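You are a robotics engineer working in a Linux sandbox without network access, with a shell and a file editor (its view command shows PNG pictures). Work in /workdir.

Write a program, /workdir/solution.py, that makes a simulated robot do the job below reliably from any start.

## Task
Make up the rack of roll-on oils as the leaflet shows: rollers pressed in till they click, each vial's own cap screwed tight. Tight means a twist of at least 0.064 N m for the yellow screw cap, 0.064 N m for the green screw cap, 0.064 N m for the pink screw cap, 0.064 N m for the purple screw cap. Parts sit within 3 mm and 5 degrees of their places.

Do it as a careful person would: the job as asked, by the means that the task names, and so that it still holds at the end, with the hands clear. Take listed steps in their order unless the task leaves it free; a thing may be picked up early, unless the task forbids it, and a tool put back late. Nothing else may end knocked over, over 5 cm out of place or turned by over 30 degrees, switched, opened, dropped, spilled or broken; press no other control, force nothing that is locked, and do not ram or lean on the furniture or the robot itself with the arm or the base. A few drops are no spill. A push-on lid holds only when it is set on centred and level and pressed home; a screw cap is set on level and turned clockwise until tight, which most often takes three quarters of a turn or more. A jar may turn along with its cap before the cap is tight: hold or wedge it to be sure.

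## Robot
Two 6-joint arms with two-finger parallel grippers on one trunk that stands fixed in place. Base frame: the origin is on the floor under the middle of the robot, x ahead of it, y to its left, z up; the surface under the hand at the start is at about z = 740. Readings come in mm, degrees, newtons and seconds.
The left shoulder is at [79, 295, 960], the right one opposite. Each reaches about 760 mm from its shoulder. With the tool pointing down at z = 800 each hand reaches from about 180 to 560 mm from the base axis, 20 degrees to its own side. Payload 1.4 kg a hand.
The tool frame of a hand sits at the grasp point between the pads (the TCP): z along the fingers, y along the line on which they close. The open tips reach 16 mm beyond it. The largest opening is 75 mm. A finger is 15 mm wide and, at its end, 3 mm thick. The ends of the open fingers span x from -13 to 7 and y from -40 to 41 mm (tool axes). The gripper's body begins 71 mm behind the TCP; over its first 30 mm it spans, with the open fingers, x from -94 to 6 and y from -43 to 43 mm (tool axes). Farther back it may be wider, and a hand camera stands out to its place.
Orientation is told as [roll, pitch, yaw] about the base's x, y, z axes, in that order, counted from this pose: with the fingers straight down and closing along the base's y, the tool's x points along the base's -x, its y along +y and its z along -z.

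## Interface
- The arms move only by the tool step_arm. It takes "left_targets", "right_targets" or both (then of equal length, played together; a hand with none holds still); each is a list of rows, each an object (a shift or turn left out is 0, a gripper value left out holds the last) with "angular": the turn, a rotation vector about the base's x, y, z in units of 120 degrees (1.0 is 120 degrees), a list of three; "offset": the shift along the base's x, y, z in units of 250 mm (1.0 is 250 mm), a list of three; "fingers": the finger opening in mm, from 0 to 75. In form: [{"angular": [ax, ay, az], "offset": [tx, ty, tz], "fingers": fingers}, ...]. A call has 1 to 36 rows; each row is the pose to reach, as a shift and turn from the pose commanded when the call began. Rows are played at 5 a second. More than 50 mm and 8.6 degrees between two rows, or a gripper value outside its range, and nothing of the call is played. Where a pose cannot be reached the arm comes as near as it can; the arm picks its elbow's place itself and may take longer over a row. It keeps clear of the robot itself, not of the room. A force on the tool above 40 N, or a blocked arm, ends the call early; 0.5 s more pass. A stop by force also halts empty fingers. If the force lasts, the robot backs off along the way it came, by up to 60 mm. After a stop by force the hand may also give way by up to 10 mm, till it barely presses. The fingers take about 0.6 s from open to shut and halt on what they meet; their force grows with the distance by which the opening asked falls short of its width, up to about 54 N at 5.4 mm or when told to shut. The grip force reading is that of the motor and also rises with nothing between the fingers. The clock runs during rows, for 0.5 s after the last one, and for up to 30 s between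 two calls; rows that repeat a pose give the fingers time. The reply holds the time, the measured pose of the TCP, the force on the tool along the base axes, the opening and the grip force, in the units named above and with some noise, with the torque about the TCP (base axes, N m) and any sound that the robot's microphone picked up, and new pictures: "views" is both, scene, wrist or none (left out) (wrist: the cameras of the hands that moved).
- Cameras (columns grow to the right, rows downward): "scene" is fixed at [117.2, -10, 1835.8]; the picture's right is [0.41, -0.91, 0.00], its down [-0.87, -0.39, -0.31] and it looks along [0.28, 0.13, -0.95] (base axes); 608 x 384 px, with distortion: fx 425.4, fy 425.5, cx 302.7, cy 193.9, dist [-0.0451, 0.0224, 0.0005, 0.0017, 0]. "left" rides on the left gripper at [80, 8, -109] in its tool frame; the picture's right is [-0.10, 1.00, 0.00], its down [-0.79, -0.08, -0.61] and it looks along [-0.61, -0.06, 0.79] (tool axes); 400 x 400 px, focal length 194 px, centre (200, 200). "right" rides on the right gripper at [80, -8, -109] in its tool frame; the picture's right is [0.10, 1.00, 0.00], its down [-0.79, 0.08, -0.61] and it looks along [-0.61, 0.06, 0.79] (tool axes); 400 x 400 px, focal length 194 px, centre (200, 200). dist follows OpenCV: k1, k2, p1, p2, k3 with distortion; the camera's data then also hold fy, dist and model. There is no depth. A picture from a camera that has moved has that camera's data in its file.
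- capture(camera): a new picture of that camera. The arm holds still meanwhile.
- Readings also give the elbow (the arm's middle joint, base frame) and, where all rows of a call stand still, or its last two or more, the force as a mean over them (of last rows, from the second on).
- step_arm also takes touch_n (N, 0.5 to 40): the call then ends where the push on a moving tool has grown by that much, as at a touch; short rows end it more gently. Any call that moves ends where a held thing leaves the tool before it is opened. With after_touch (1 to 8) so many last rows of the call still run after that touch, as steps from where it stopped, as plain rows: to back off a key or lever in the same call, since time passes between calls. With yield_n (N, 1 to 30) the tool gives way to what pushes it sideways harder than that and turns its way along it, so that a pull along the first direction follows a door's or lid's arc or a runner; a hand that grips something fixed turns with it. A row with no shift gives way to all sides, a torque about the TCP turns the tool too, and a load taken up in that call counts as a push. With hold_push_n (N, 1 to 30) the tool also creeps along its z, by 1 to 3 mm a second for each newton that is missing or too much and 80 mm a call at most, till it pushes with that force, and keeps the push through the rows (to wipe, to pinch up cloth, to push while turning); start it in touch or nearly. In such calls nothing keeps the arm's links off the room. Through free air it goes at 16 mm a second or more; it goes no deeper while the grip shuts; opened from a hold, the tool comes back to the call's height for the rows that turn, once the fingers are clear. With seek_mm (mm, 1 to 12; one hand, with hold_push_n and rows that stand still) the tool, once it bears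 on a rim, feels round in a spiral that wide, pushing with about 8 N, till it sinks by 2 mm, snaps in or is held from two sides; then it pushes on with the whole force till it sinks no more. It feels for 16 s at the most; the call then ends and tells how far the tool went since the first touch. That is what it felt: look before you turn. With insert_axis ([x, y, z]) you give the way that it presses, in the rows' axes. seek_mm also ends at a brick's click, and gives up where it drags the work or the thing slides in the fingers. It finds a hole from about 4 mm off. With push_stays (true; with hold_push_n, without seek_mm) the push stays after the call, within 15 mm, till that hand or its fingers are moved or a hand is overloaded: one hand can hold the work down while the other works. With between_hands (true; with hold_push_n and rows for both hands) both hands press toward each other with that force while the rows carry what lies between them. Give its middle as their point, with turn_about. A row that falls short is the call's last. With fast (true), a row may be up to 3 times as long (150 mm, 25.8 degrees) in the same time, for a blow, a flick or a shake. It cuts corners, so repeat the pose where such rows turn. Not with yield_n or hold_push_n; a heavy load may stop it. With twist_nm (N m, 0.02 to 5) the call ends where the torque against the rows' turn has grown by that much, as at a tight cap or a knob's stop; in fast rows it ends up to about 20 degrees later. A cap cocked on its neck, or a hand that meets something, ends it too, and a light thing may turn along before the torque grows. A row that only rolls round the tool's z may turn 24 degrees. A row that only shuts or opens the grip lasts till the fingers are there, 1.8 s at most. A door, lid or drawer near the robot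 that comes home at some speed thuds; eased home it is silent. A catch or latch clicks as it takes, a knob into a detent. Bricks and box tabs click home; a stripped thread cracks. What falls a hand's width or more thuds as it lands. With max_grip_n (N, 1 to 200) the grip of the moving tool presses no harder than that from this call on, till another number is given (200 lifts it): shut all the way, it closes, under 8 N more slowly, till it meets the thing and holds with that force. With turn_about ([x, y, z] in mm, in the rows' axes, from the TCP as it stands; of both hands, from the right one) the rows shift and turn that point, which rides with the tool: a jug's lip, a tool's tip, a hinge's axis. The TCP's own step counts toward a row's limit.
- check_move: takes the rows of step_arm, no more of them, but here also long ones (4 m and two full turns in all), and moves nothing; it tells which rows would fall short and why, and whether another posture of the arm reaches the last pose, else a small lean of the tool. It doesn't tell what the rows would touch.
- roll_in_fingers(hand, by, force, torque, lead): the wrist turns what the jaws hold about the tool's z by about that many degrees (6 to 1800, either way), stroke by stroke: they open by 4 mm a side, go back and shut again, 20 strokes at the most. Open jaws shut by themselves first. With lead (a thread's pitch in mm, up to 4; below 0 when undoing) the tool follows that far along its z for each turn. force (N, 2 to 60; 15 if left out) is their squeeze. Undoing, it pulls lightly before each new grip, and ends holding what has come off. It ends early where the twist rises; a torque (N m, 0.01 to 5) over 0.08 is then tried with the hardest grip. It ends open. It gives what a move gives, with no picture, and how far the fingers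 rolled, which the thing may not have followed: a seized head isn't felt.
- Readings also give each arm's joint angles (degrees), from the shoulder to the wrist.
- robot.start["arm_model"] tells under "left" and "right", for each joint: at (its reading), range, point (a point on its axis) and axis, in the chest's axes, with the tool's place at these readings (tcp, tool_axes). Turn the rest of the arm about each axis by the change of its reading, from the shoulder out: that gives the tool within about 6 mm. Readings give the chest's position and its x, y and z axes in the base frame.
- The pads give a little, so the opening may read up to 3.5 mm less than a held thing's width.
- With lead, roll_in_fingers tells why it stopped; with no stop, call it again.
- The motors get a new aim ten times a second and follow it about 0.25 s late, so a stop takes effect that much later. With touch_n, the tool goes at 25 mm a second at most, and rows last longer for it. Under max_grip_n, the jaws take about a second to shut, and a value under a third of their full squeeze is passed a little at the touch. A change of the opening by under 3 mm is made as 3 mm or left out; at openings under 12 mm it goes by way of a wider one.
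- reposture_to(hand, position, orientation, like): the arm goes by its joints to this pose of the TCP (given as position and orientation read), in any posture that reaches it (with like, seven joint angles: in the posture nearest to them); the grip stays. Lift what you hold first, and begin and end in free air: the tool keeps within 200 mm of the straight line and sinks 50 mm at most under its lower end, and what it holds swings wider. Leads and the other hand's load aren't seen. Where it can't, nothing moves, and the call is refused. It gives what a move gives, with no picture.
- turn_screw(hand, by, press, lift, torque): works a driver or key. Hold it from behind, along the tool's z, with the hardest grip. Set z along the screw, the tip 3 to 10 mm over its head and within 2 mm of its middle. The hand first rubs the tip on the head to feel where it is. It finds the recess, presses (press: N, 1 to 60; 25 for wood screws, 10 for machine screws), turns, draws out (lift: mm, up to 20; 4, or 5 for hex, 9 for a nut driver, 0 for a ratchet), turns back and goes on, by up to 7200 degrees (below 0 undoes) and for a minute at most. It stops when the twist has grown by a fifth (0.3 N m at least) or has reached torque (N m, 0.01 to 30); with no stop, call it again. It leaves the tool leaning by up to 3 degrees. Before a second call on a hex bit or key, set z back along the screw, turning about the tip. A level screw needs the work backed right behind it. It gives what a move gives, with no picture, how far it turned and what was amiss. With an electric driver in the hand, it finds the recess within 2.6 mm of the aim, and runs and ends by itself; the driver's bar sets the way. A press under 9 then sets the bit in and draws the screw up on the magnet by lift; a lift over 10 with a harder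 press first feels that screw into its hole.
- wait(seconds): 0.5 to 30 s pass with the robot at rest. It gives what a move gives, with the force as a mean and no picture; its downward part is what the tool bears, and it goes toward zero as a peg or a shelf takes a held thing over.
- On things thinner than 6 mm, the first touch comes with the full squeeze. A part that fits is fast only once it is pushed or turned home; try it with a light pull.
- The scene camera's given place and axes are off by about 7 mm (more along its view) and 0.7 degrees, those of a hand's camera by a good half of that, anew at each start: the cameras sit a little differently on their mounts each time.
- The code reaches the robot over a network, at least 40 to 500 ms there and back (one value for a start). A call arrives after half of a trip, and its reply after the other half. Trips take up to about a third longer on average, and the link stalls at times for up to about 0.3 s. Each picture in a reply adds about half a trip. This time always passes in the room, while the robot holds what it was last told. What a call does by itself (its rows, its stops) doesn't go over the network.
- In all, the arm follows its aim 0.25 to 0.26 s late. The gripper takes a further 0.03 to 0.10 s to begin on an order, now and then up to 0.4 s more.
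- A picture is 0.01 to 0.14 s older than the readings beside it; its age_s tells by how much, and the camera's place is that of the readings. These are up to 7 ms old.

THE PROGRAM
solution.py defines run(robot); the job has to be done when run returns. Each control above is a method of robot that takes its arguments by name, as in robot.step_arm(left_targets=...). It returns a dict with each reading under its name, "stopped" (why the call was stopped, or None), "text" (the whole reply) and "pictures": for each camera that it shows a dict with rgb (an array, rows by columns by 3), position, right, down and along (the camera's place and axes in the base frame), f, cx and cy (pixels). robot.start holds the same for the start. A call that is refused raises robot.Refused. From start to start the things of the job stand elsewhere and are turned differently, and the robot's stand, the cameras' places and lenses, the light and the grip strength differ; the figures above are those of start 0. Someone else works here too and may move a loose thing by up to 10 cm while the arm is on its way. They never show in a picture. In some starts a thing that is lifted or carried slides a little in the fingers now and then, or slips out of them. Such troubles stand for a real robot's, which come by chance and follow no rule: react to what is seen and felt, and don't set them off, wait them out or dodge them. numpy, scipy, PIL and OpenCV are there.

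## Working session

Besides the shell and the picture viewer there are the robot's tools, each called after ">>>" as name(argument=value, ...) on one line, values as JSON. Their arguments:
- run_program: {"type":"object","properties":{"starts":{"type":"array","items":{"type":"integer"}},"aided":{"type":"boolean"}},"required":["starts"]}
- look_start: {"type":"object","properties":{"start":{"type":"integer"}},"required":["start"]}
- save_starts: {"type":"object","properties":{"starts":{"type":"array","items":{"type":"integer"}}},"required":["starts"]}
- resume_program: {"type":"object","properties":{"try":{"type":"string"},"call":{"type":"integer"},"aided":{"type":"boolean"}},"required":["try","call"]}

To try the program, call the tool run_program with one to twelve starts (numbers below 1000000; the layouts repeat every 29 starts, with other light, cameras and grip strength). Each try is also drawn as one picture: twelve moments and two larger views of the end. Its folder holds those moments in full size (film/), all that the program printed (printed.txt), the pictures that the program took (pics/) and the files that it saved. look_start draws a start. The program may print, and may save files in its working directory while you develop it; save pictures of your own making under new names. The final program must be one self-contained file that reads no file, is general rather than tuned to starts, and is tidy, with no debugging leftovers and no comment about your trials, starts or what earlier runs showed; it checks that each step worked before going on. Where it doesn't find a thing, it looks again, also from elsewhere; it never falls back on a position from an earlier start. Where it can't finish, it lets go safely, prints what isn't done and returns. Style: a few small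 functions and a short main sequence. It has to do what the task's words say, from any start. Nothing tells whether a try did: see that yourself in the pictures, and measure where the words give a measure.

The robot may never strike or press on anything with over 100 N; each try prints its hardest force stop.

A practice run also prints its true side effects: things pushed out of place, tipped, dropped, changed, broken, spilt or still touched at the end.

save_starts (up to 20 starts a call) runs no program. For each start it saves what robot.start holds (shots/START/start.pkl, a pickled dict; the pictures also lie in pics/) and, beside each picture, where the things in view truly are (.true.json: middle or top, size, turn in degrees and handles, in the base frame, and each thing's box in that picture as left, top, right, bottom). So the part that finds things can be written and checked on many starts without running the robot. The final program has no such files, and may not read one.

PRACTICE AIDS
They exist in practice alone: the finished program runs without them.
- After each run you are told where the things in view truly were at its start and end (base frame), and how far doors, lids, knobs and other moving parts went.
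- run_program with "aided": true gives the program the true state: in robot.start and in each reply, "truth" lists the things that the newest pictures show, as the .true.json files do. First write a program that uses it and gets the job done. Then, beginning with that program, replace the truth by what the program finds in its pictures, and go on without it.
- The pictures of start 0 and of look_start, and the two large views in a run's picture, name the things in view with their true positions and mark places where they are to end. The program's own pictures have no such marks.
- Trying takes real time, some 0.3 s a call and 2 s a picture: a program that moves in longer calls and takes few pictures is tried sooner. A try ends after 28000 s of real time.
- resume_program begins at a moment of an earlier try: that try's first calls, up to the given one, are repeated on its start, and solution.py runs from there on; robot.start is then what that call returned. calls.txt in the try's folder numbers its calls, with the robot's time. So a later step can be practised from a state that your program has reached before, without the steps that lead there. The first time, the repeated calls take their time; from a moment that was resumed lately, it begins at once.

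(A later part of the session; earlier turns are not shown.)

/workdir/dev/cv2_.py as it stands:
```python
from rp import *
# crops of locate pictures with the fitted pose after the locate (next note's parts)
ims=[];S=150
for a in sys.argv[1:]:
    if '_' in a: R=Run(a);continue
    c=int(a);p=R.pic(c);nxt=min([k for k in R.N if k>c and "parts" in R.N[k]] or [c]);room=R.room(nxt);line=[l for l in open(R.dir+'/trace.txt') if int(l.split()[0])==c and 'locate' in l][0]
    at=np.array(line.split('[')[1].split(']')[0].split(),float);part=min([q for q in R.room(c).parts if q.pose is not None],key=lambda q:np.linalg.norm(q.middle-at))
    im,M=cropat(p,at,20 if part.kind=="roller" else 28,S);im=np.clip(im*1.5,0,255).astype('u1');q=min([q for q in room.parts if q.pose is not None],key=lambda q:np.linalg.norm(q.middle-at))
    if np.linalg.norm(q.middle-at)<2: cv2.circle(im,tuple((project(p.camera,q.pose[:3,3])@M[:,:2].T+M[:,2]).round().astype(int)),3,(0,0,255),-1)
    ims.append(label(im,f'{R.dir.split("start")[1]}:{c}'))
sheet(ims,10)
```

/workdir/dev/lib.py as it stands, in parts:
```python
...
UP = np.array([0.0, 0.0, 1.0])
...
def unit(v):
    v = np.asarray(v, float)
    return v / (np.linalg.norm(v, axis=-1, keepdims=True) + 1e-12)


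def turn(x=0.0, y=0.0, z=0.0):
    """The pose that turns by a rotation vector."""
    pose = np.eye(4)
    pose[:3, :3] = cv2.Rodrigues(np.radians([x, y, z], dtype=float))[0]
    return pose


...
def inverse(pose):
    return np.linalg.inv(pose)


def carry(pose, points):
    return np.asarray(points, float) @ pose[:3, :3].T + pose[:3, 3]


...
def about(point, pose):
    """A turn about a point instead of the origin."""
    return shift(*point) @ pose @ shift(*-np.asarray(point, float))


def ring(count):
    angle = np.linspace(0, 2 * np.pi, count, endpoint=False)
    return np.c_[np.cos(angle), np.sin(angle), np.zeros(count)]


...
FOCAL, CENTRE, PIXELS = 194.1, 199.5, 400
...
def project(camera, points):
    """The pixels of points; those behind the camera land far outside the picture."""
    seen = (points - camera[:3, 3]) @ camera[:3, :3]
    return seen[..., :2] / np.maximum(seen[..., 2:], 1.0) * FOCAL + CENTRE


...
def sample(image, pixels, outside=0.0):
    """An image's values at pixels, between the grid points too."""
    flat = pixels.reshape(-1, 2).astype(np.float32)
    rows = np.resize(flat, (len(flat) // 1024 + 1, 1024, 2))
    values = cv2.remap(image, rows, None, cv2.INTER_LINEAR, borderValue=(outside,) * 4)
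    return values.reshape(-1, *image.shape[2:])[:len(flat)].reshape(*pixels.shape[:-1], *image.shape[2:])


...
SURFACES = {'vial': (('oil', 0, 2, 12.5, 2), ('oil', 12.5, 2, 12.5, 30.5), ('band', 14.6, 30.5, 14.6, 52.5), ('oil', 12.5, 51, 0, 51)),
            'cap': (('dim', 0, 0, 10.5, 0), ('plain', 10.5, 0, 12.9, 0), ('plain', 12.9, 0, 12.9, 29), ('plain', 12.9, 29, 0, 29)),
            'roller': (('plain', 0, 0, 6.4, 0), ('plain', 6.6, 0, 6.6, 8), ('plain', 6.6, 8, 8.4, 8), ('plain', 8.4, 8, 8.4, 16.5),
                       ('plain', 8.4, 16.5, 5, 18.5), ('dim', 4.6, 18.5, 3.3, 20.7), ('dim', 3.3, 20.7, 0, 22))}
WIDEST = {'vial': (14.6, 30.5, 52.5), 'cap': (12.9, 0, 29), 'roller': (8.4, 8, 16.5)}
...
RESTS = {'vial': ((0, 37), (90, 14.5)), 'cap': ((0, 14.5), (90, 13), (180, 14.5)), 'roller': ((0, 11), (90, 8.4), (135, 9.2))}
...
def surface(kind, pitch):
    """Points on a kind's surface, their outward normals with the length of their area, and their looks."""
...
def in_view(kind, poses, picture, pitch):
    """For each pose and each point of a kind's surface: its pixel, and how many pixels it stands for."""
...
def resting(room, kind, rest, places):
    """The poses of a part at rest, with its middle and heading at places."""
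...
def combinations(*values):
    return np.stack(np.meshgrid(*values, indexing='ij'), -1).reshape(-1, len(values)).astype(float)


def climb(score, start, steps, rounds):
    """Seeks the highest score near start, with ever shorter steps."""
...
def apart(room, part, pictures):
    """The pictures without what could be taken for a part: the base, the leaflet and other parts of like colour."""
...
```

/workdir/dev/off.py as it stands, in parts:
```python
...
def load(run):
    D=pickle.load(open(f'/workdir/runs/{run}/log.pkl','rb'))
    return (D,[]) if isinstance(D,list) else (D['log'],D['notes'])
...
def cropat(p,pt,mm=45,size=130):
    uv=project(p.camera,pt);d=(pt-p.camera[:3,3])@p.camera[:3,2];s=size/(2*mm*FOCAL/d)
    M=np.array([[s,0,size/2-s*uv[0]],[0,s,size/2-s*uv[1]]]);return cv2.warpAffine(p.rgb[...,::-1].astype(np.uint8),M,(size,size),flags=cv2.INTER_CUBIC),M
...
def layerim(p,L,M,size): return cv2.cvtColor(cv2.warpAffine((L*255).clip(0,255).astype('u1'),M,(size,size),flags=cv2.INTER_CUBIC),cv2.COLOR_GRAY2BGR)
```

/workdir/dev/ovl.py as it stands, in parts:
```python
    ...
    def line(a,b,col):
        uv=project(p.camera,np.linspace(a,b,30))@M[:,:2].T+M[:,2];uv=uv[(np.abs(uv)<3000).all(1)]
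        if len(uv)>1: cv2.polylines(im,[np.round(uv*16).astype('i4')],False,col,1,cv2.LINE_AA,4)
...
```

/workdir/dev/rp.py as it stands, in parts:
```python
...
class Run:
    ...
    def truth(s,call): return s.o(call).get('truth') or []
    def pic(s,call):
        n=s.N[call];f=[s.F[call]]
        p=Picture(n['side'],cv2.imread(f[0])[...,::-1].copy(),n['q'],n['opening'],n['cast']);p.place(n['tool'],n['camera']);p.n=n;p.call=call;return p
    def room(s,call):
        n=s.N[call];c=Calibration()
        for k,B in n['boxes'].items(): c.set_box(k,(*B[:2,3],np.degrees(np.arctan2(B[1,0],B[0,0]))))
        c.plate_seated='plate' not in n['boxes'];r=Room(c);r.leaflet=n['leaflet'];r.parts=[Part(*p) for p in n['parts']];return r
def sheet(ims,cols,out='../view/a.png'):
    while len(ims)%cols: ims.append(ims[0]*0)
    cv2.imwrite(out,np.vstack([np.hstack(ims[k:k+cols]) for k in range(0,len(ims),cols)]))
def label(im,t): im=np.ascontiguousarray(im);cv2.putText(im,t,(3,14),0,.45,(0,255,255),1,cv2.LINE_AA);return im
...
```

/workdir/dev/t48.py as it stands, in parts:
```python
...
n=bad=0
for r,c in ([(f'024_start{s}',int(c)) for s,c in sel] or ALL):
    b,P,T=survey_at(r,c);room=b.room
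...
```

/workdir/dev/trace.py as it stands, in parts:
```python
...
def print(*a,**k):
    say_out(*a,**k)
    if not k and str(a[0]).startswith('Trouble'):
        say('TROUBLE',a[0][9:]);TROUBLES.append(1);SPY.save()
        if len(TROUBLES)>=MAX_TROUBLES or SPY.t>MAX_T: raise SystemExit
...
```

```bash
cd /workdir/dev; head -22 ../runs/024_start24/trace.txt | cut -c1-200; cat > cv3.py <<'E'
from rp import *
ims=[];S=125
for a in sys.argv[1:]:
    if '_' in a: R=Run(a);continue
    c=int(a);p=R.pic(c);line=[l for l in open(R.dir+'/trace.txt') if int(l.split()[0])==c and 'locate' in l][0]
    at=np.array(line.split('[')[1].split(']')[0].split(),float);part=min([q for q in R.room(c).parts if q.pose is not None],key=lambda q:np.linalg.norm(q.middle-at))
    im,M=cropat(p,at,20 if part.kind=='roller' else 28,S);im=np.clip(im*np.exp([-p.cast[1],0,-p.cast[0]])*1.3,0,255).astype('u1')
    L=np.dstack([layerim(p,p.layers[k],M,S)[...,0] for k in ('dark',part.colour,part.colour)])
    ims.append(np.vstack([label(im,f'{R.dir.split("start")[1]}:{c}'),L]))
sheet(ims,12);print('ok')
E
python3 cv3.py 024_start0 318 334 337 412 024_start2 194 207 210 213 215 024_start3 248 360 024_start4 169 171 182 256 258 262 024_start7 246 024_start24 290 292 024_start27 140 185 189 255
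```

```text
   2     2 STEP seat_plate
  37    57 SURVEY {'plate': [633.0, 16.0, 75.0], 'board': [556.0, 28.0, -90.0], 'block': [610.0, -199.0, 90.0], 'base': [496.0, 29.0, 270.0]}
  37    57 plan plate left lean 40 cost 0  -> goal
  40    91   locate plate [633.  17. 756.] T0 | true T0 err [0.6 0.7 0. ] [61. 19.]
  42    93   locate plate [633.  17. 756.] T0 | true T0 err [ 46.  -78.6   0. ] [0. 0.]
  42    93 TROUBLE the plate is no longer where it was.
  78   152 SURVEY {'plate': [587.0, 95.0, 72.0], 'board': [556.0, 28.0, -90.0], 'block': [610.0, -201.0, 90.0], 'base': [496.0, 29.0, 270.0]}
  78   152   odd roller [ 556. -345.  749.] T135 | true T90 err [ 1.3 -1.1  1.2]
  78   152 plan plate left lean 25 cost 0  -> goal
  81   182   locate plate [587.  95. 756.] T0 | true T0 err [-0.1 -0.3  0. ] [76. 26.]
  83   184   locate plate [587.  95. 756.] T0 | true T0 err [ 0.2 -0.2  0. ] [76. 26.]
  85   189     ease [582.3  96.8 771.5] off [-0.8  0.4 -1. ] [-0.1  0.2  0.1]
  88   193   pick opening 24.6 true-est in tool [0.3 1.  0.4] T1/1 sight [0. 0.]
  90   196   look base [114.  40.] err [-0.2  0.3]
  92   198   look base [54. 24.] err [-0.1  0.2]
  92   198   load 24.6 true-est in tool [-0.   0.4 -1.1] T0/0 sight [0. 0.]
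  92   198   AIM ERROR plate [-0.6  0.6] z 1.0 target [ 0.1 -0.2]
  93   201     ease [490.3  25.4 813.6] off [-1.  -0.  -3.2] [0.4 0.4 0.1]
  94   208   release plate [497.6  30.1 770.2]
  96   213 STEP rack_vial yellow
  96   213 plan yellow vial left lean 10 cost 0  -> goal
  98   216   locate yellow vial [506. 342. 786.] T0 | true T0 err [ 0.2 -0.4  0. ] q 0.73
ok
```

View /workdir/view/a.png

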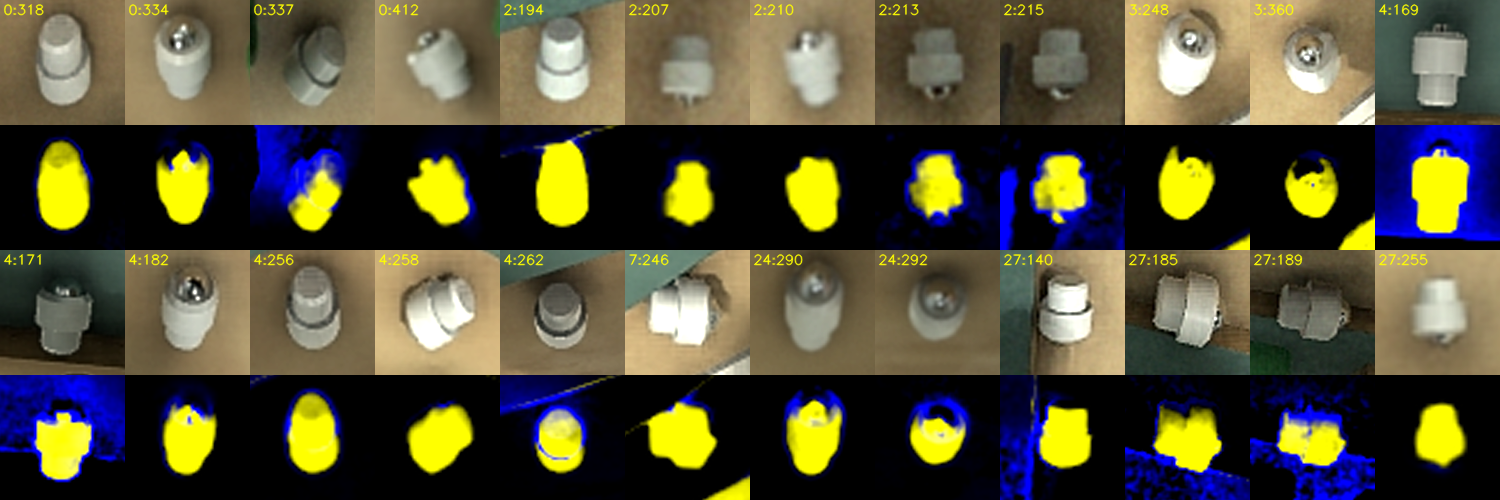

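```bash
cd /workdir/dev; cat > mk_views.py <<'E'
from rp import *
import re
# data set of close views: one entry per locate call on a cap or roller, grouped by the part's true place
out=[]
for d in sorted(glob.glob('/workdir/runs/024_*')):
    r=os.path.basename(d);R=Run(r)
    for l in open(d+'/trace.txt'):
        if 'locate' not in l or not('cap' in l or 'roller' in l): continue
        c=int(l.split()[0]);at=np.array(l.split('[')[1].split(']')[0].split(),float);kind='cap' if ' cap ' in l else 'roller';n=R.N[c]
        T=[t for t in R.truth(c) if {'cap':'cap','roller':'roller insert'}[kind] in t['name'] and np.linalg.norm(carry(n['W'],t['centre'])-at)<10]
        if not T: continue
        t=T[0];room=R.room(c);k=min((k for k,q in enumerate(room.parts) if q.pose is not None and q.kind==kind),key=lambda k:np.linalg.norm(room.parts[k].middle-at))
        out.append(dict(run=r,call=c,kind=kind,index=k,at=at,tilt=t['tilt'],mid=carry(n['W'],t['centre']),yaw=t['yaw']+np.degrees(np.arctan2(n['W'][1,0],n['W'][0,0])),key=(r,t['name'],tuple(t['centre']))))
pickle.dump(out,open('views.pkl','wb'))
import collections;print(len(out),collections.Counter((o['kind'],round(o['tilt']/45)*45) for o in out),len({o['key'] for o in out}))
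E
python3 mk_views.py
cat > edge.py <<'E'
from rp import *
PAR=dict(g0=0.06,off=0.35,side=0.5,d=0.8,w=6.0,mouth=1.0)
@cache
def profile(kind):
    rows=np.array([e for _,*e in SURFACES[kind]],float)
    return rows
def contours(kind,eyes):
    """points, tangents (with length) per eye"""
    rows=profile(kind);around=ring(28);P=[];T=[]
    for r,z in RIMS[kind]:
        P.append(np.broadcast_to(around*r+UP*z,(len(eyes),28,3)));T.append(np.broadcast_to(np.cross(UP,around)*r*2*np.pi/28,(len(eyes),28,3)))
    for foot,top,r in SIDES[kind]:
        n=int((top-foot)/2);zs=foot+(np.arange(n)+.5)*(top-foot)/n
        for s in (1,-1):
            a=np.arctan2(eyes[:,1],eyes[:,0])+s*np.arccos(np.minimum(r/np.hypot(eyes[:,0],eyes[:,1]),1))
            P.append((np.c_[np.cos(a),np.sin(a),0*a]*r)[:,None]+zs[:,None]*UP);T.append(np.broadcast_to(UP*(top-foot)/n,(len(eyes),n,3)))
    P=np.concatenate(P,1);T=np.concatenate(T,1);u=unit(eyes[:,None]-P);vis=np.ones(P.shape[:2],bool)
    for step in (1,3,6,11):
        x,y,z=(P+step*u).transpose(2,0,1)
        for foot,top,r in SIDES[kind]: vis&=~((np.hypot(x,y)<r-.1)&(z>foot+.05)&(z<top-.05))
    return P,T,vis
RIMS={'cap':((10.6,0),(12.9,0),(12.9,29)),'roller':((6.6,0),(6.6,8),(8.4,8),(8.4,16.5),(4.8,18.3))}
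SIDES={'cap':((0,29,12.9),),'roller':((0,8,6.6),(8,16.5,8.4))}
def edge_votes(kind,poses,p,detail=False):
    if not hasattr(p,'logs'): p.logs=np.log(cv2.GaussianBlur(p.rgb.astype('f4'),(0,0),.6)+6)
    views=inverse(poses)@p.camera;eyes=views[:,:3,3];P,T,vis=contours(kind,eyes)
    def px(X): s=(X-eyes[:,None])@views[:,:3,:3];return s[...,:2]/np.maximum(s[...,2:],20)*FOCAL+CENTRE
    uv=px(P);t=(px(P+.1*T)-uv)*10;L=np.linalg.norm(t,axis=-1);n=t[...,::-1]*(1,-1)/(L[...,None]+1e-6)
    S=sample(p.logs,uv[:,:,None]+n[:,:,None]*(np.array([-3,-1,1,3])*PAR['d'])[:,None])
    D=np.linalg.norm(np.diff(S,axis=2),axis=-1)/1.73;e=np.maximum(D[...,1]-PAR['side']*(D[...,0]+D[...,2])/2,0)
    w=L*vis*sample(p.free,uv);s=e/(e+PAR['g0'])
    if detail: return uv,w,s
    return (w*(s-PAR['off'])).sum(1),w.sum(1)
def region(part,poses,p,pitch):
    _,normals,looks=surface(part.kind,pitch);pixels,weight=in_view(part.kind,poses,p,pitch);own=p.layers[part.colour];dim=np.maximum(own,.8*p.layers['dark'])
    shown=np.where(looks=='dim',sample(dim,pixels),sample(own,pixels));return (weight*(2*shown-1)).sum(1),weight.sum(1)
E
cat > t49.py <<'E'
from edge import *
V=pickle.load(open('views.pkl','rb'));ims=[];runs={}
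want=[a.split(':') for a in sys.argv[1:]]
for s,c in want:
    o=[o for o in V if o['run']==f'024_start{s}' and o['call']==int(c)][0];R=runs.setdefault(s,None) or Run(o['run']);p=R.pic(o['call']);room=R.room(o['call']);q=room.parts[o['index']];p=apart(room,q,[p])[0]
    pitch=WIDEST[q.kind][0]/8;res=[]
    for rest in RESTS[q.kind]+(((180,11),) if q.kind=='roller' else ()):
        turns=rest[0]%180>0
        def sc(pl): X=resting(room,q.kind,rest,pl);return region(q,X,p,pitch)[0]+PAR['w']*edge_votes(q.kind,X,p)[0]
        pl=combinations((-2,0,2),(-2,0,2),range(0,360 if turns else 1,15))+(*o['mid'][:2],0);s0=sc(pl)
        for h in (0,180)[:1+turns]:
            st=pl[np.argmax(s0-1e5*(np.abs((pl[:,2]-pl[np.argmax(s0),2]-h+180)%360-180)>60))];b=climb(sc,st,(1,1,6*turns),3);X=resting(room,q.kind,rest,b[None]);res.append((sc(b[None])[0],rest[0],X,region(q,X,p,pitch)[0][0],edge_votes(q.kind,X,p)[0][0]))
    res.sort(key=lambda r:-r[0]);print(s,c,o['tilt'],[(r[1],round(r[3]),round(r[4])) for r in res[:4]])
    im,M=cropat(p,o['mid'],20 if q.kind=='roller' else 28,150);uv,w,e=edge_votes(q.kind,res[0][2],p,True)
    for u,a,b in zip(uv[0],w[0],e[0]):
        if a>0: cv2.circle(im,tuple(np.round((M[:,:2]@u+M[:,2])*16).astype(int)),14,(0,255,0) if b>PAR['off'] else (0,0,255),-1,cv2.LINE_AA,4)
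    ims.append(label(im,f'{s}:{c}'))
sheet(ims,10)
E
time python3 t49.py 0:318 0:334 0:337 0:412 2:194 2:207 2:210 2:213 3:248 3:360 4:169 4:171 4:256 4:262 7:246 24:290 27:140 27:185 27:189 27:255 1:237 1:251 1:254 1:271 1:295 1:391 1:434 1:436 1:452 1:526
```

```text
329 Counter({('roller', 0): 109, ('cap', 90): 79, ('cap', 0): 62, ('roller', 90): 58, ('roller', 180): 11, ('roller', 135): 7, ('cap', 180): 3}) 114
0 318 90 [(90, 514, 58), (135, 492, 42), (180, 445, 32), (90, 417, 34)]
0 334 90 [(135, 338, 39), (90, 247, 51), (90, 228, 29), (180, 234, 25)]
0 337 90 [(135, 129, 19), (90, -5, 39), (90, 114, 13), (135, 65, 12)]
0 412 90 [(90, 143, 24), (135, 152, 22), (180, 147, 21), (135, 149, 18)]
2 194 90 [(90, 414, 43), (0, 381, 38), (180, 380, 35), (135, 332, 34)]
2 207 90 [(90, 73, 33), (180, 77, 26), (90, 28, 29), (135, 70, 19)]
2 210 90 [(180, 194, 31), (135, 195, 22), (90, 174, 25), (135, 177, 23)]
2 213 90 [(90, 101, 40), (135, 88, 24), (0, 79, 22), (90, 28, 31)]
3 248 90 [(135, 276, 43), (90, 192, 44), (90, 207, 23), (135, 248, 14)]
3 360 90 [(90, 105, 39), (135, 147, 26), (90, 15, 32), (135, 48, 16)]
4 169 135 [(135, 499, 82), (180, 461, 38), (135, 439, 40), (90, 467, 34)]
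4 171 135 [(135, 357, 60), (180, 322, 29), (135, 336, 25), (90, 336, 20)]
4 256 90 [(90, 277, 49), (135, 284, 36), (90, 222, 30), (0, 227, 29)]
4 262 90 [(90, 221, 60), (90, 234, 52), (135, 278, 36), (135, 195, 25)]
7 246 90 [(90, 302, 48), (135, 331, 30), (90, 250, 32), (135, 207, 20)]
24 290 90 [(135, 431, 38), (90, 309, 32), (90, 297, 29), (135, 325, 18)]
27 140 90 [(90, 244, 57), (135, 258, 34), (0, 239, 32), (180, 270, 23)]
27 185 90 [(90, 279, 78), (135, 384, 21), (90, 258, 24), (135, 206, 19)]
27 189 90 [(90, 201, 48), (90, 232, 32), (135, 151, 20), (135, 180, 8)]
27 255 90 [(180, 99, 30), (90, 92, 29), (135, 79, 21), (0, 82, 18)]
1 237 89 [(90, 865, 70), (90, 865, 50), (0, 845, 43), (180, 844, 43)]
1 251 90 [(90, 1951, 72), (90, 1945, 67), (180, 1878, 55), (0, 1876, 49)]
1 254 90 [(90, 360, 64), (90, 361, 44), (180, 352, 34), (0, 360, 31)]
1 271 90 [(90, 576, 70), (90, 574, 56), (180, 547, 39), (0, 558, 36)]
1 295 89 [(90, 1038, 69), (90, 997, 63), (0, 755, 20), (180, 738, 14)]
1 391 89 [(90, 608, 56), (90, 606, 43), (0, 562, 28), (180, 561, 26)]
1 434 90 [(90, 503, 67), (90, 503, 51), (0, 507, 31), (180, 506, 28)]
1 436 90 [(90, 373, 36), (90, 374, 30), (0, 317, 15), (180, 311, 12)]
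1 452 180 [(180, 192, 44), (0, 207, 24), (90, 118, 22), (90, 117, 15)]
1 526 89 [(90, 696, 62), (90, 693, 45), (180, 638, 29), (0, 646, 28)]
real	0m8.620s
user	0m8.482s
sys	0m0.264s
```

View /workdir/view/a.png

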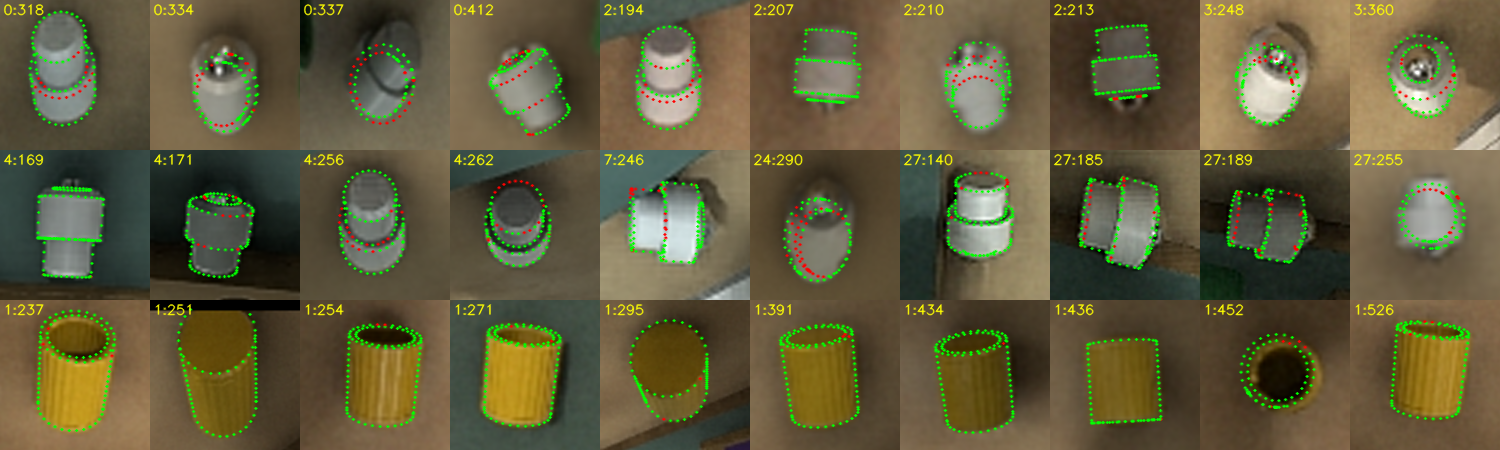

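```bash
cd /workdir/dev; cat > edge2.py <<'E'
from edge import *
PAR.update(g0=0.02,off=0.35,sig=1.5,pre=.6,reg=0.05,ball=1)
def field(rgb):
    logs=np.log(cv2.GaussianBlur(rgb.astype('f4'),(0,0),PAR['pre'])+6)
    slope=(cv2.Sobel(logs,-1,1,0)+1j*cv2.Sobel(logs,-1,0,1))/8;sq=(slope**2).mean(2)
    return (np.dstack([sq.real,sq.imag])/(cv2.GaussianBlur((np.abs(slope)**2).mean(2),(0,0),PAR['sig'])+PAR['g0']**2)[...,None]).astype('f4')
def contour_px(kind,poses,p):
    views=inverse(poses)@p.camera;eyes=views[:,:3,3];P,T,vis=contours(kind,eyes)
    def px(X): s=(X-eyes[:,None])@views[:,:3,:3];return s[...,:2]/np.maximum(s[...,2:],20)*FOCAL+CENTRE
    uv=px(P);t=(px(P+.1*T)-uv)*10;t=t[...,0]+1j*t[...,1];L=np.abs(t);w=L*vis*sample(p.free,uv);d=-(t/(L+1e-6))**2
    return uv,w,np.stack([d.real,d.imag],-1)
def table(q,poses,p,mid,reach=3.5):
    scale=FOCAL/((mid-p.camera[:3,3])@p.camera[:3,2]);n=int(reach*scale/.8);sh=combinations(*[np.arange(-n,n+1)*.8]*2)
    uv,w,d=contour_px(q.kind,poses,p);F=field(p.rgb);out=[]
    for k in range(len(poses)):
        m=w[k]>0;out.append(np.einsum('spc,pc->s',sample(F,uv[k,m]+sh[:,None]),d[k,m]*w[k,m,None])-PAR['off']*w[k].sum())
    out=np.array(out)
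    if PAR['reg']:
        looks=surface(q.kind,WIDEST[q.kind][0]/4)[2];px,wt=in_view(q.kind,poses,p,WIDEST[q.kind][0]/4);wt=wt*(looks=='plain');best=out.argmax(1)
        return out.max(1)+PAR['reg']*(wt*(2*sample(p.layers[q.colour],px+sh[best][:,None])-1)).sum(1)/scale
    return out.max(1)
def hyps(room,q,mid):
    H=[(rest,h) for rest in RESTS[q.kind]+(((180,11),) if q.kind=='roller' else ()) for h in range(0,360 if rest[0]%180 else 1,10)]
    return np.array([(r[0],h) for r,h in H]),np.concatenate([resting(room,q.kind,r,np.array([(*mid[:2],h)])) for r,h in H])
def dataset(kind):
    V=[o for o in pickle.load(open('views.pkl','rb')) if o['kind']==kind];runs={};seen={}
    for o in V:
        seen[o['key']]=seen.get(o['key'],0)+1
        if seen[o['key']]>(8 if o['tilt']>20 else 1 if hash(o['call'])%2 else 0): continue
        if o['run'] not in runs: runs={o['run']:Run(o['run'])}
        R=runs[o['run']];p=R.pic(o['call']);room=R.room(o['call']);q=room.parts[o['index']];p=apart(room,q,[p])[0];p.layers={k:p.layers[k] for k in (q.colour,'dark')};p.n=None
        yield o,room,q,p
E
cat > t50.py <<'E'
from edge2 import *
kind=sys.argv[1];D=list(dataset(kind));print(len(D))
def test(verbose=False):
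    ok=0;marg=[];groups={}
    for o,room,q,p in D:
        H,X=hyps(room,q,o['mid']);s=table(q,X,p,o['mid']);t=round(o['tilt']/45)*45
        good=(H[:,0]==t)&((t%180==0)|(np.abs((H[:,1]-o['yaw'])%180-90)<21))
        if t==135: good=H[:,0]==t
        m=s[good].max()-s[~good].max();marg.append(m);groups.setdefault(o['key'],[]).append((s,good))
        if verbose and m<0: print('  ',o['run'][9:],o['call'],t,H[s.argmax()],round(o['yaw']),round(m),round(s.max()))
    gm=[]
    for g in groups.values():
        if len(g)>2: s=sum(a for a,_ in g)/len(g);gm.append(s[g[0][1]].max()-s[~g[0][1]].max())
    marg=np.array(marg);return (marg>0).mean().round(3),np.percentile(marg,[5,20,50]).round(1),np.sort(gm).round()[:8]
print(test(True))
for a in sys.argv[2:]:
    k,v=a.split('=');old=PAR[k];PAR[k]=float(v);print(a,test(),flush=True);PAR[k]=old
E
time python3 t50.py roller g0=0.01 g0=0.04 off=0.2 off=0.5 sig=1 sig=2.5 reg=0 reg=0.15
```

```text
93
   0 412 90 [ 90 350] 0 -6 39
   0 414 90 [180   0] 0 -21 54
   0 416 90 [ 90 350] 0 -11 42
   2 196 90 [135 350] 75 -22 113
   2 207 90 [180   0] -134 -18 68
   2 210 90 [180   0] -134 -11 49
   2 215 90 [135 140] -134 -4 63
   27 143 90 [135 310] -180 -4 57
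   27 201 90 [135 120] -135 -2 55
   27 203 90 [180   0] -135 -18 71
   27 255 90 [180   0] -46 -6 51
   27 259 90 [180   0] -46 -18 60
   4 182 90 [135  40] -44 -20 76
   4 184 90 [135  50] -44 -18 73
   4 276 90 [135 250] 0 0 77
   7 285 90 [135 340] -48 -8 66
(np.float64(0.817), array([-18.2,   3.1,  22.6]), array([ 4.,  8., 10., 21., 25., 30., 39., 41.]))
g0=0.01 (np.float64(0.817), array([-18.7,   3. ,  23.6]), array([ 5.,  8., 10., 22., 25., 32., 39., 41.]))
g0=0.04 (np.float64(0.817), array([-17. ,   1.8,  19.3]), array([ 3.,  7., 10., 19., 23., 25., 36., 38.]))
off=0.2 (np.float64(0.806), array([-20.4,   1.3,  20.5]), array([ 1.,  6.,  8., 20., 23., 28., 37., 39.]))
off=0.5 (np.float64(0.839), array([-16.2,   4.4,  23.7]), array([ 7., 10., 13., 23., 26., 32., 40., 41.]))
sig=1 (np.float64(0.828), array([-11.7,   4.5,  18.2]), array([ 5.,  6.,  7., 21., 21., 23., 33., 35.]))
sig=2.5 (np.float64(0.763), array([-27.2,  -3.2,  24.6]), array([-2., 10., 14., 18., 25., 32., 45., 54.]))
reg=0 (np.float64(0.817), array([-15.4,   4.1,  23.6]), array([ 4.,  9., 11., 22., 24., 27., 36., 40.]))
reg=0.15 (np.float64(0.785), array([-19.4,  -0.4,  20.9]), array([ 3.,  4., 12., 20., 25., 37., 37., 47.]))
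real	0m36.354s
user	0m34.190s
sys	0m1.981s
```

```bash
cd /workdir/dev; cat > t51.py <<'E'
sys_argv=None
import sys;sys.argv=['','roller']
exec(open('t50.py').read().split('print(test(True))')[0])
import edge
PAR.update(sig=1.2,off=.5,reg=0)
base=((6.6,0),(8.4,8),(8.4,16.5))
for name,r in (('all',base+((6.6,8),(4.8,18.3))),('base',base),('junction',base+((6.6,8),)),('ball',base+((4.8,18.3),)),('ball2',base+((6.6,8),(5.2,18.3))),('ball3',base+((6.6,8),(4.5,19))),('lip',base+((6.6,8),(6,17.5))),('h17',((6.6,0),(8.4,8),(8.4,17),(6.6,8),(4.8,18.3))),('h16',((6.6,0),(8.4,8),(8.4,16),(6.6,8),(4.8,18.3))),('r6',((6.0,0),(8.4,8),(8.4,16.5),(6.6,8),(4.8,18.3)))):
    RIMS['roller']=r;print(name,test(),flush=True)
RIMS['roller']=base+((6.6,8),(4.8,18.3))
for k,v in (('off',.65),('off',.8),('pre',.3),('pre',.9),('sig',.8)):
    old=PAR[k];PAR[k]=v;print(k,v,test(),flush=True);PAR[k]=old
E
time python3 t51.py; python3 cv2_.py 024_start0 412 414 416 024_start2 196 207 210 024_start27 143 203 255 259 024_start4 182 184 276 024_start7 285 024_start4 169 171 463 465 467 444
```

```text
93
all (np.float64(0.849), array([-11.1,   4. ,  22. ]), array([ 8., 10., 12., 22., 24., 24., 30., 33.]))
base (np.float64(0.785), array([-9.3, -0.1, 13.4]), array([ 3.,  4., 11., 14., 17., 17., 28., 28.]))
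junction (np.float64(0.817), array([-7.6,  1.7, 14.3]), array([ 1.,  5., 16., 18., 18., 20., 24., 27.]))
ball (np.float64(0.817), array([-11.9,   3.1,  19.7]), array([ 2.,  6., 11., 12., 17., 30., 30., 31.]))
ball2 (np.float64(0.849), array([-10.6,   3.9,  20.9]), array([ 8., 10., 14., 22., 23., 24., 30., 31.]))
ball3 (np.float64(0.817), array([-11.7,   2.8,  21.8]), array([ 2.,  5., 12., 17., 19., 27., 33., 34.]))
lip (np.float64(0.86), array([-6.9,  3.4, 18.5]), array([13., 14., 19., 23., 24., 24., 29., 30.]))
h17 (np.float64(0.849), array([-8.2,  6.5, 22.9]), array([11., 15., 15., 19., 21., 26., 28., 29.]))
h16 (np.float64(0.817), array([-12.4,   4.4,  21.5]), array([ 1.,  9., 11., 17., 25., 29., 29., 36.]))
r6 (np.float64(0.892), array([-9.6,  9.1, 22.8]), array([ 9., 10., 15., 25., 31., 32., 32., 36.]))
off 0.65 (np.float64(0.839), array([-10.8,   4.5,  22.2]), array([ 9., 11., 14., 23., 26., 26., 29., 31.]))
off 0.8 (np.float64(0.839), array([-9.3,  5. , 22.6]), array([ 8., 10., 16., 23., 26., 27., 27., 29.]))
pre 0.3 (np.float64(0.892), array([-6. ,  8.4, 27.5]), array([10., 11., 16., 28., 32., 33., 35., 36.]))
pre 0.9 (np.float64(0.753), array([-22.2,  -3.2,  15.5]), array([-4.,  2.,  5.,  6., 12., 16., 21., 29.]))
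sig 0.8 (np.float64(0.839), array([-11.1,   3.5,  20.1]), array([ 5.,  7., 10., 16., 19., 22., 24., 26.]))
real	0m53.874s
user	0m50.622s
sys	0m3.102s
```

View /workdir/view/a.png

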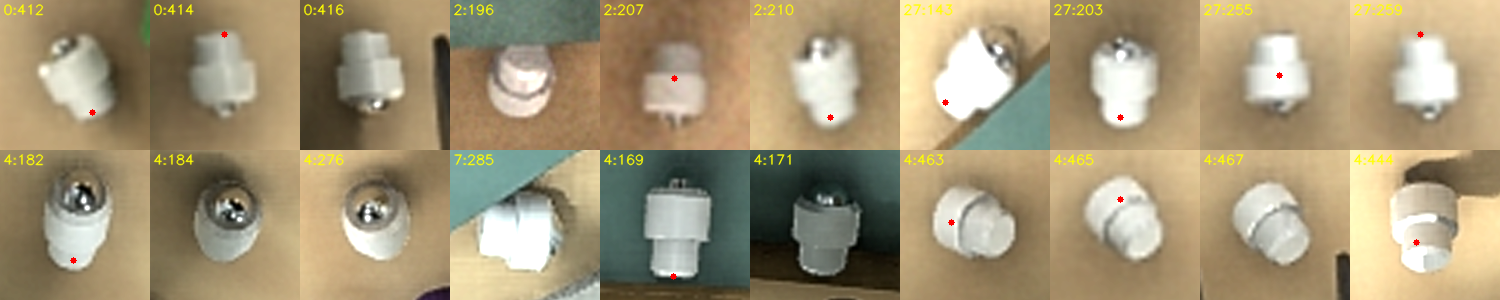

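```bash
cd /workdir/dev; cat > t52.py <<'E'
import sys;sys.argv=['','roller']
exec(open('t50.py').read().split('print(test(True))')[0])
PAR.update(sig=1.3,off=.55,reg=0,pre=.3)
G=dict(r0=6.0,rp=6.6,z1=8,rh=8.4,z2=17,rl=5.5,zl=18,zc=.5)
def setg(): RIMS['roller']=((G['r0'],0),(G['rp'],G['z1']),(G['rh'],G['z1']),(G['rh'],G['z2']),(G['rl'],G['zl']));SIDES['roller']=((G['zc'],G['z1'],G['rp']),(G['z1'],G['z2'],G['rh']))
setg();print(test())
for k,d in (('r0',.5),('rp',.3),('z1',.5),('rh',.3),('z2',.6),('rl',.6),('zl',.8)):
    for s in (-1,1):
        G[k]+=s*d;setg();print(k,round(G[k],1),test(),flush=True);G[k]-=s*d
setg()
for k,v in (('pre',.01),('g0',.012),('g0',.035),('reg',.05)):
    old=PAR[k];PAR[k]=v;print(k,v,test(),flush=True);PAR[k]=old
E
time python3 t52.py 2>&1 | sed 's/np.float64//;s/array//g'
```

```text
93
((0.946), ([ 0.5, 13.7, 28.2]), ([16., 20., 25., 26., 29., 31., 35., 45.]))
r0 5.5 ((0.925), ([-1.5, 15. , 28.8]), ([17., 24., 24., 25., 27., 29., 38., 52.]))
r0 6.5 ((0.914), ([-1.8, 10.5, 27.5]), ([16., 19., 23., 26., 28., 30., 33., 35.]))
rp 6.3 ((0.935), ([-0.5, 14.2, 32.2]), ([18., 19., 26., 29., 33., 37., 37., 48.]))
rp 6.9 ((0.914), ([-1. , 11.5, 24.2]), ([15., 21., 23., 24., 26., 27., 33., 39.]))
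z1 7.5 ((0.925), ([-0.3, 12.4, 29.8]), ([12., 19., 23., 26., 32., 32., 39., 46.]))
z1 8.5 ((0.935), ([-0.1, 14.5, 26.5]), ([16., 17., 27., 27., 32., 33., 34., 40.]))
rh 8.1 ((0.914), ([-2. ,  6.9, 25.3]), ([19., 21., 23., 26., 28., 32., 36., 46.]))
rh 8.7 ((0.935), ([-1.4, 13.1, 27.2]), ([13., 19., 19., 26., 27., 28., 33., 44.]))
z2 16.4 ((0.892), ([-1.7,  9.4, 27.7]), ([13., 14., 26., 32., 32., 33., 35., 45.]))
z2 17.6 ((0.946), ([ 1.5, 13.3, 26.9]), ([13., 25., 25., 25., 28., 33., 37., 42.]))
rl 4.9 ((0.935), ([-0.2, 14. , 28.7]), ([15., 19., 22., 27., 30., 33., 34., 45.]))
rl 6.1 ((0.957), ([ 1. ,  9.1, 28.2]), ([16., 22., 27., 28., 29., 33., 36., 46.]))
zl 17.2 ((0.935), ([-0.2, 13.6, 25.8]), ([15., 19., 27., 29., 29., 34., 37., 43.]))
zl 18.8 ((0.935), ([-0.3, 11.8, 24.5]), ([12., 13., 21., 27., 30., 31., 33., 45.]))
pre 0.01 ((0.946), ([ 0.6, 13.8, 28.3]), ([16., 20., 26., 26., 29., 31., 35., 45.]))
g0 0.012 ((0.946), ([ 0.5, 13.8, 28.2]), ([16., 21., 26., 27., 29., 32., 36., 45.]))
g0 0.035 ((0.946), ([ 0.3, 13.6, 26.4]), ([17., 19., 24., 25., 27., 30., 34., 42.]))
reg 0.05 ((0.957), ([ 0.4, 12.7, 26.9]), ([19., 21., 23., 32., 33., 36., 40., 44.]))
real	1m5.291s
user	1m1.458s
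sys	0m3.608s
```

```bash
cd /workdir/dev; cat > t53.py <<'E'
import sys;sys.argv=['','cap']
exec(open('t50.py').read().split('print(test(True))')[0])
PAR.update(sig=1.3,off=.55,reg=0,pre=.01)
print(test(True))
for ri in (10,11.2): RIMS['cap']=((ri,0),(12.9,0),(12.9,29));print(ri,test())
for ro,L in ((12.6,29),(13.2,29),(12.9,28.5),(12.9,29.5)): RIMS['cap']=((10.6,0),(ro,0),(ro,L));SIDES['cap']=((0,L,ro),);print(ro,L,test())
RIMS['cap']=((12.9,0),(12.9,29));SIDES['cap']=((0,29,12.9),)
rows=[]
for o,room,q,p in D:
    t=round(o['tilt']/90)*90;H,X=hyps(room,q,o['mid']);s=table(q,X,p,o['mid']);k=np.argmax(s-999*(H[:,0]!=t));rest=[r for r in RESTS['cap'] if r[0]==t][0];F=field(p.rgb)
    def sc(pl):
        uv,w,d=contour_px('cap',resting(room,'cap',rest,pl),p);return ((sample(F,uv)*d).sum(2)*w).sum(1)
    pl=combinations(*[np.arange(-3.5,3.6,.7)]*2,(H[k,1],))+(*o['mid'][:2],0);b=climb(sc,pl[np.argmax(sc(pl))],(.4,.4,4*(t==90)),3);X=resting(room,'cap',rest,b[None])[0]
    eye=carry(inverse(X),p.camera[:3,3])
    if eye[2]>14.5: X=X@about((0,0,14.5),turn(y=180));eye=carry(inverse(X),p.camera[:3,3])
    f=unit(eye)[2]*-1;d=np.linalg.norm(eye)
    if f<.15: continue
    light=np.log(p.rgb.astype('f4').mean(2)+6);A=ring(32)
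    def at(r): u=project(p.camera,carry(X,A*r));return sample(light,u),sample(p.free,u),u
    inner=np.concatenate([at(r)[0] for r in (3,6,8.5)]);rim=at(11.7)[0];u=at(10.6)[2];tt=np.roll(u,-1,0)-np.roll(u,1,0);tt=tt[:,0]+1j*tt[:,1];dd=-(tt/np.abs(tt))**2
    e=(sample(F,u)*np.c_[dd.real,dd.imag]).sum(1)
    im,M=cropat(p,X[:3,3],19,75);rows.append(dict(f=f,d=d,std=inner.std(),step=np.median(rim-at(8.5)[0]),e=np.median(e),im=np.clip(im*1.4,0,255).astype('u1'),name=f"{o['run'][9:]}:{o['call']}",free=at(11.7)[1].mean()))
pickle.dump(rows,open('ends.pkl','wb'))
rows.sort(key=lambda r:r['std']+r['step']);ims=[]
for r in rows:
    im=np.vstack([r['im'],np.zeros((26,75,3),'u1')]);cv2.putText(im,f"{r['f']:.1f} {r['d']:.0f} {r['e']:.1f}",(1,85),0,.33,(255,255,255),1);cv2.putText(im,f"{100*r['std']:.0f} {100*r['step']:.0f}",(1,98),0,.38,(0,255,255),1);ims.append(im)
sheet(ims,19);print(len(rows))
E
time python3 t53.py 2>&1 | sed 's/np.float64//;s/array//g'
```

```text
76
   1 271 90 [90 40] -135 -2 79
   2 299 0 [180   0] 11 -6 81
   2 313 0 [180   0] 56 -8 74
((0.961), ([ 4.8, 30. , 51.2]), ([23., 34., 45., 47., 49., 58., 63., 76.]))
10 ((0.987), ([11.9, 30.4, 53.6]), ([31., 38., 45., 47., 47., 61., 62., 76.]))
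11.2 ((0.921), ([-3.4, 23.6, 56.4]), ([17., 33., 46., 46., 53., 60., 63., 76.]))
12.6 29 ((0.974), ([ 4.6, 29.5, 58.3]), ([19., 33., 48., 50., 57., 60., 65., 72.]))
13.2 29 ((0.961), ([ 7.3, 25. , 44.1]), ([24., 35., 38., 39., 43., 48., 54., 73.]))
12.9 28.5 ((0.961), ([ 6.6, 26.5, 54.8]), ([25., 28., 48., 49., 53., 61., 66., 75.]))
12.9 29.5 ((0.961), ([ 6.6, 27.8, 47.6]), ([20., 36., 42., 42., 44., 56., 57., 73.]))
66
real	0m19.345s
user	0m17.701s
sys	0m1.342s
```

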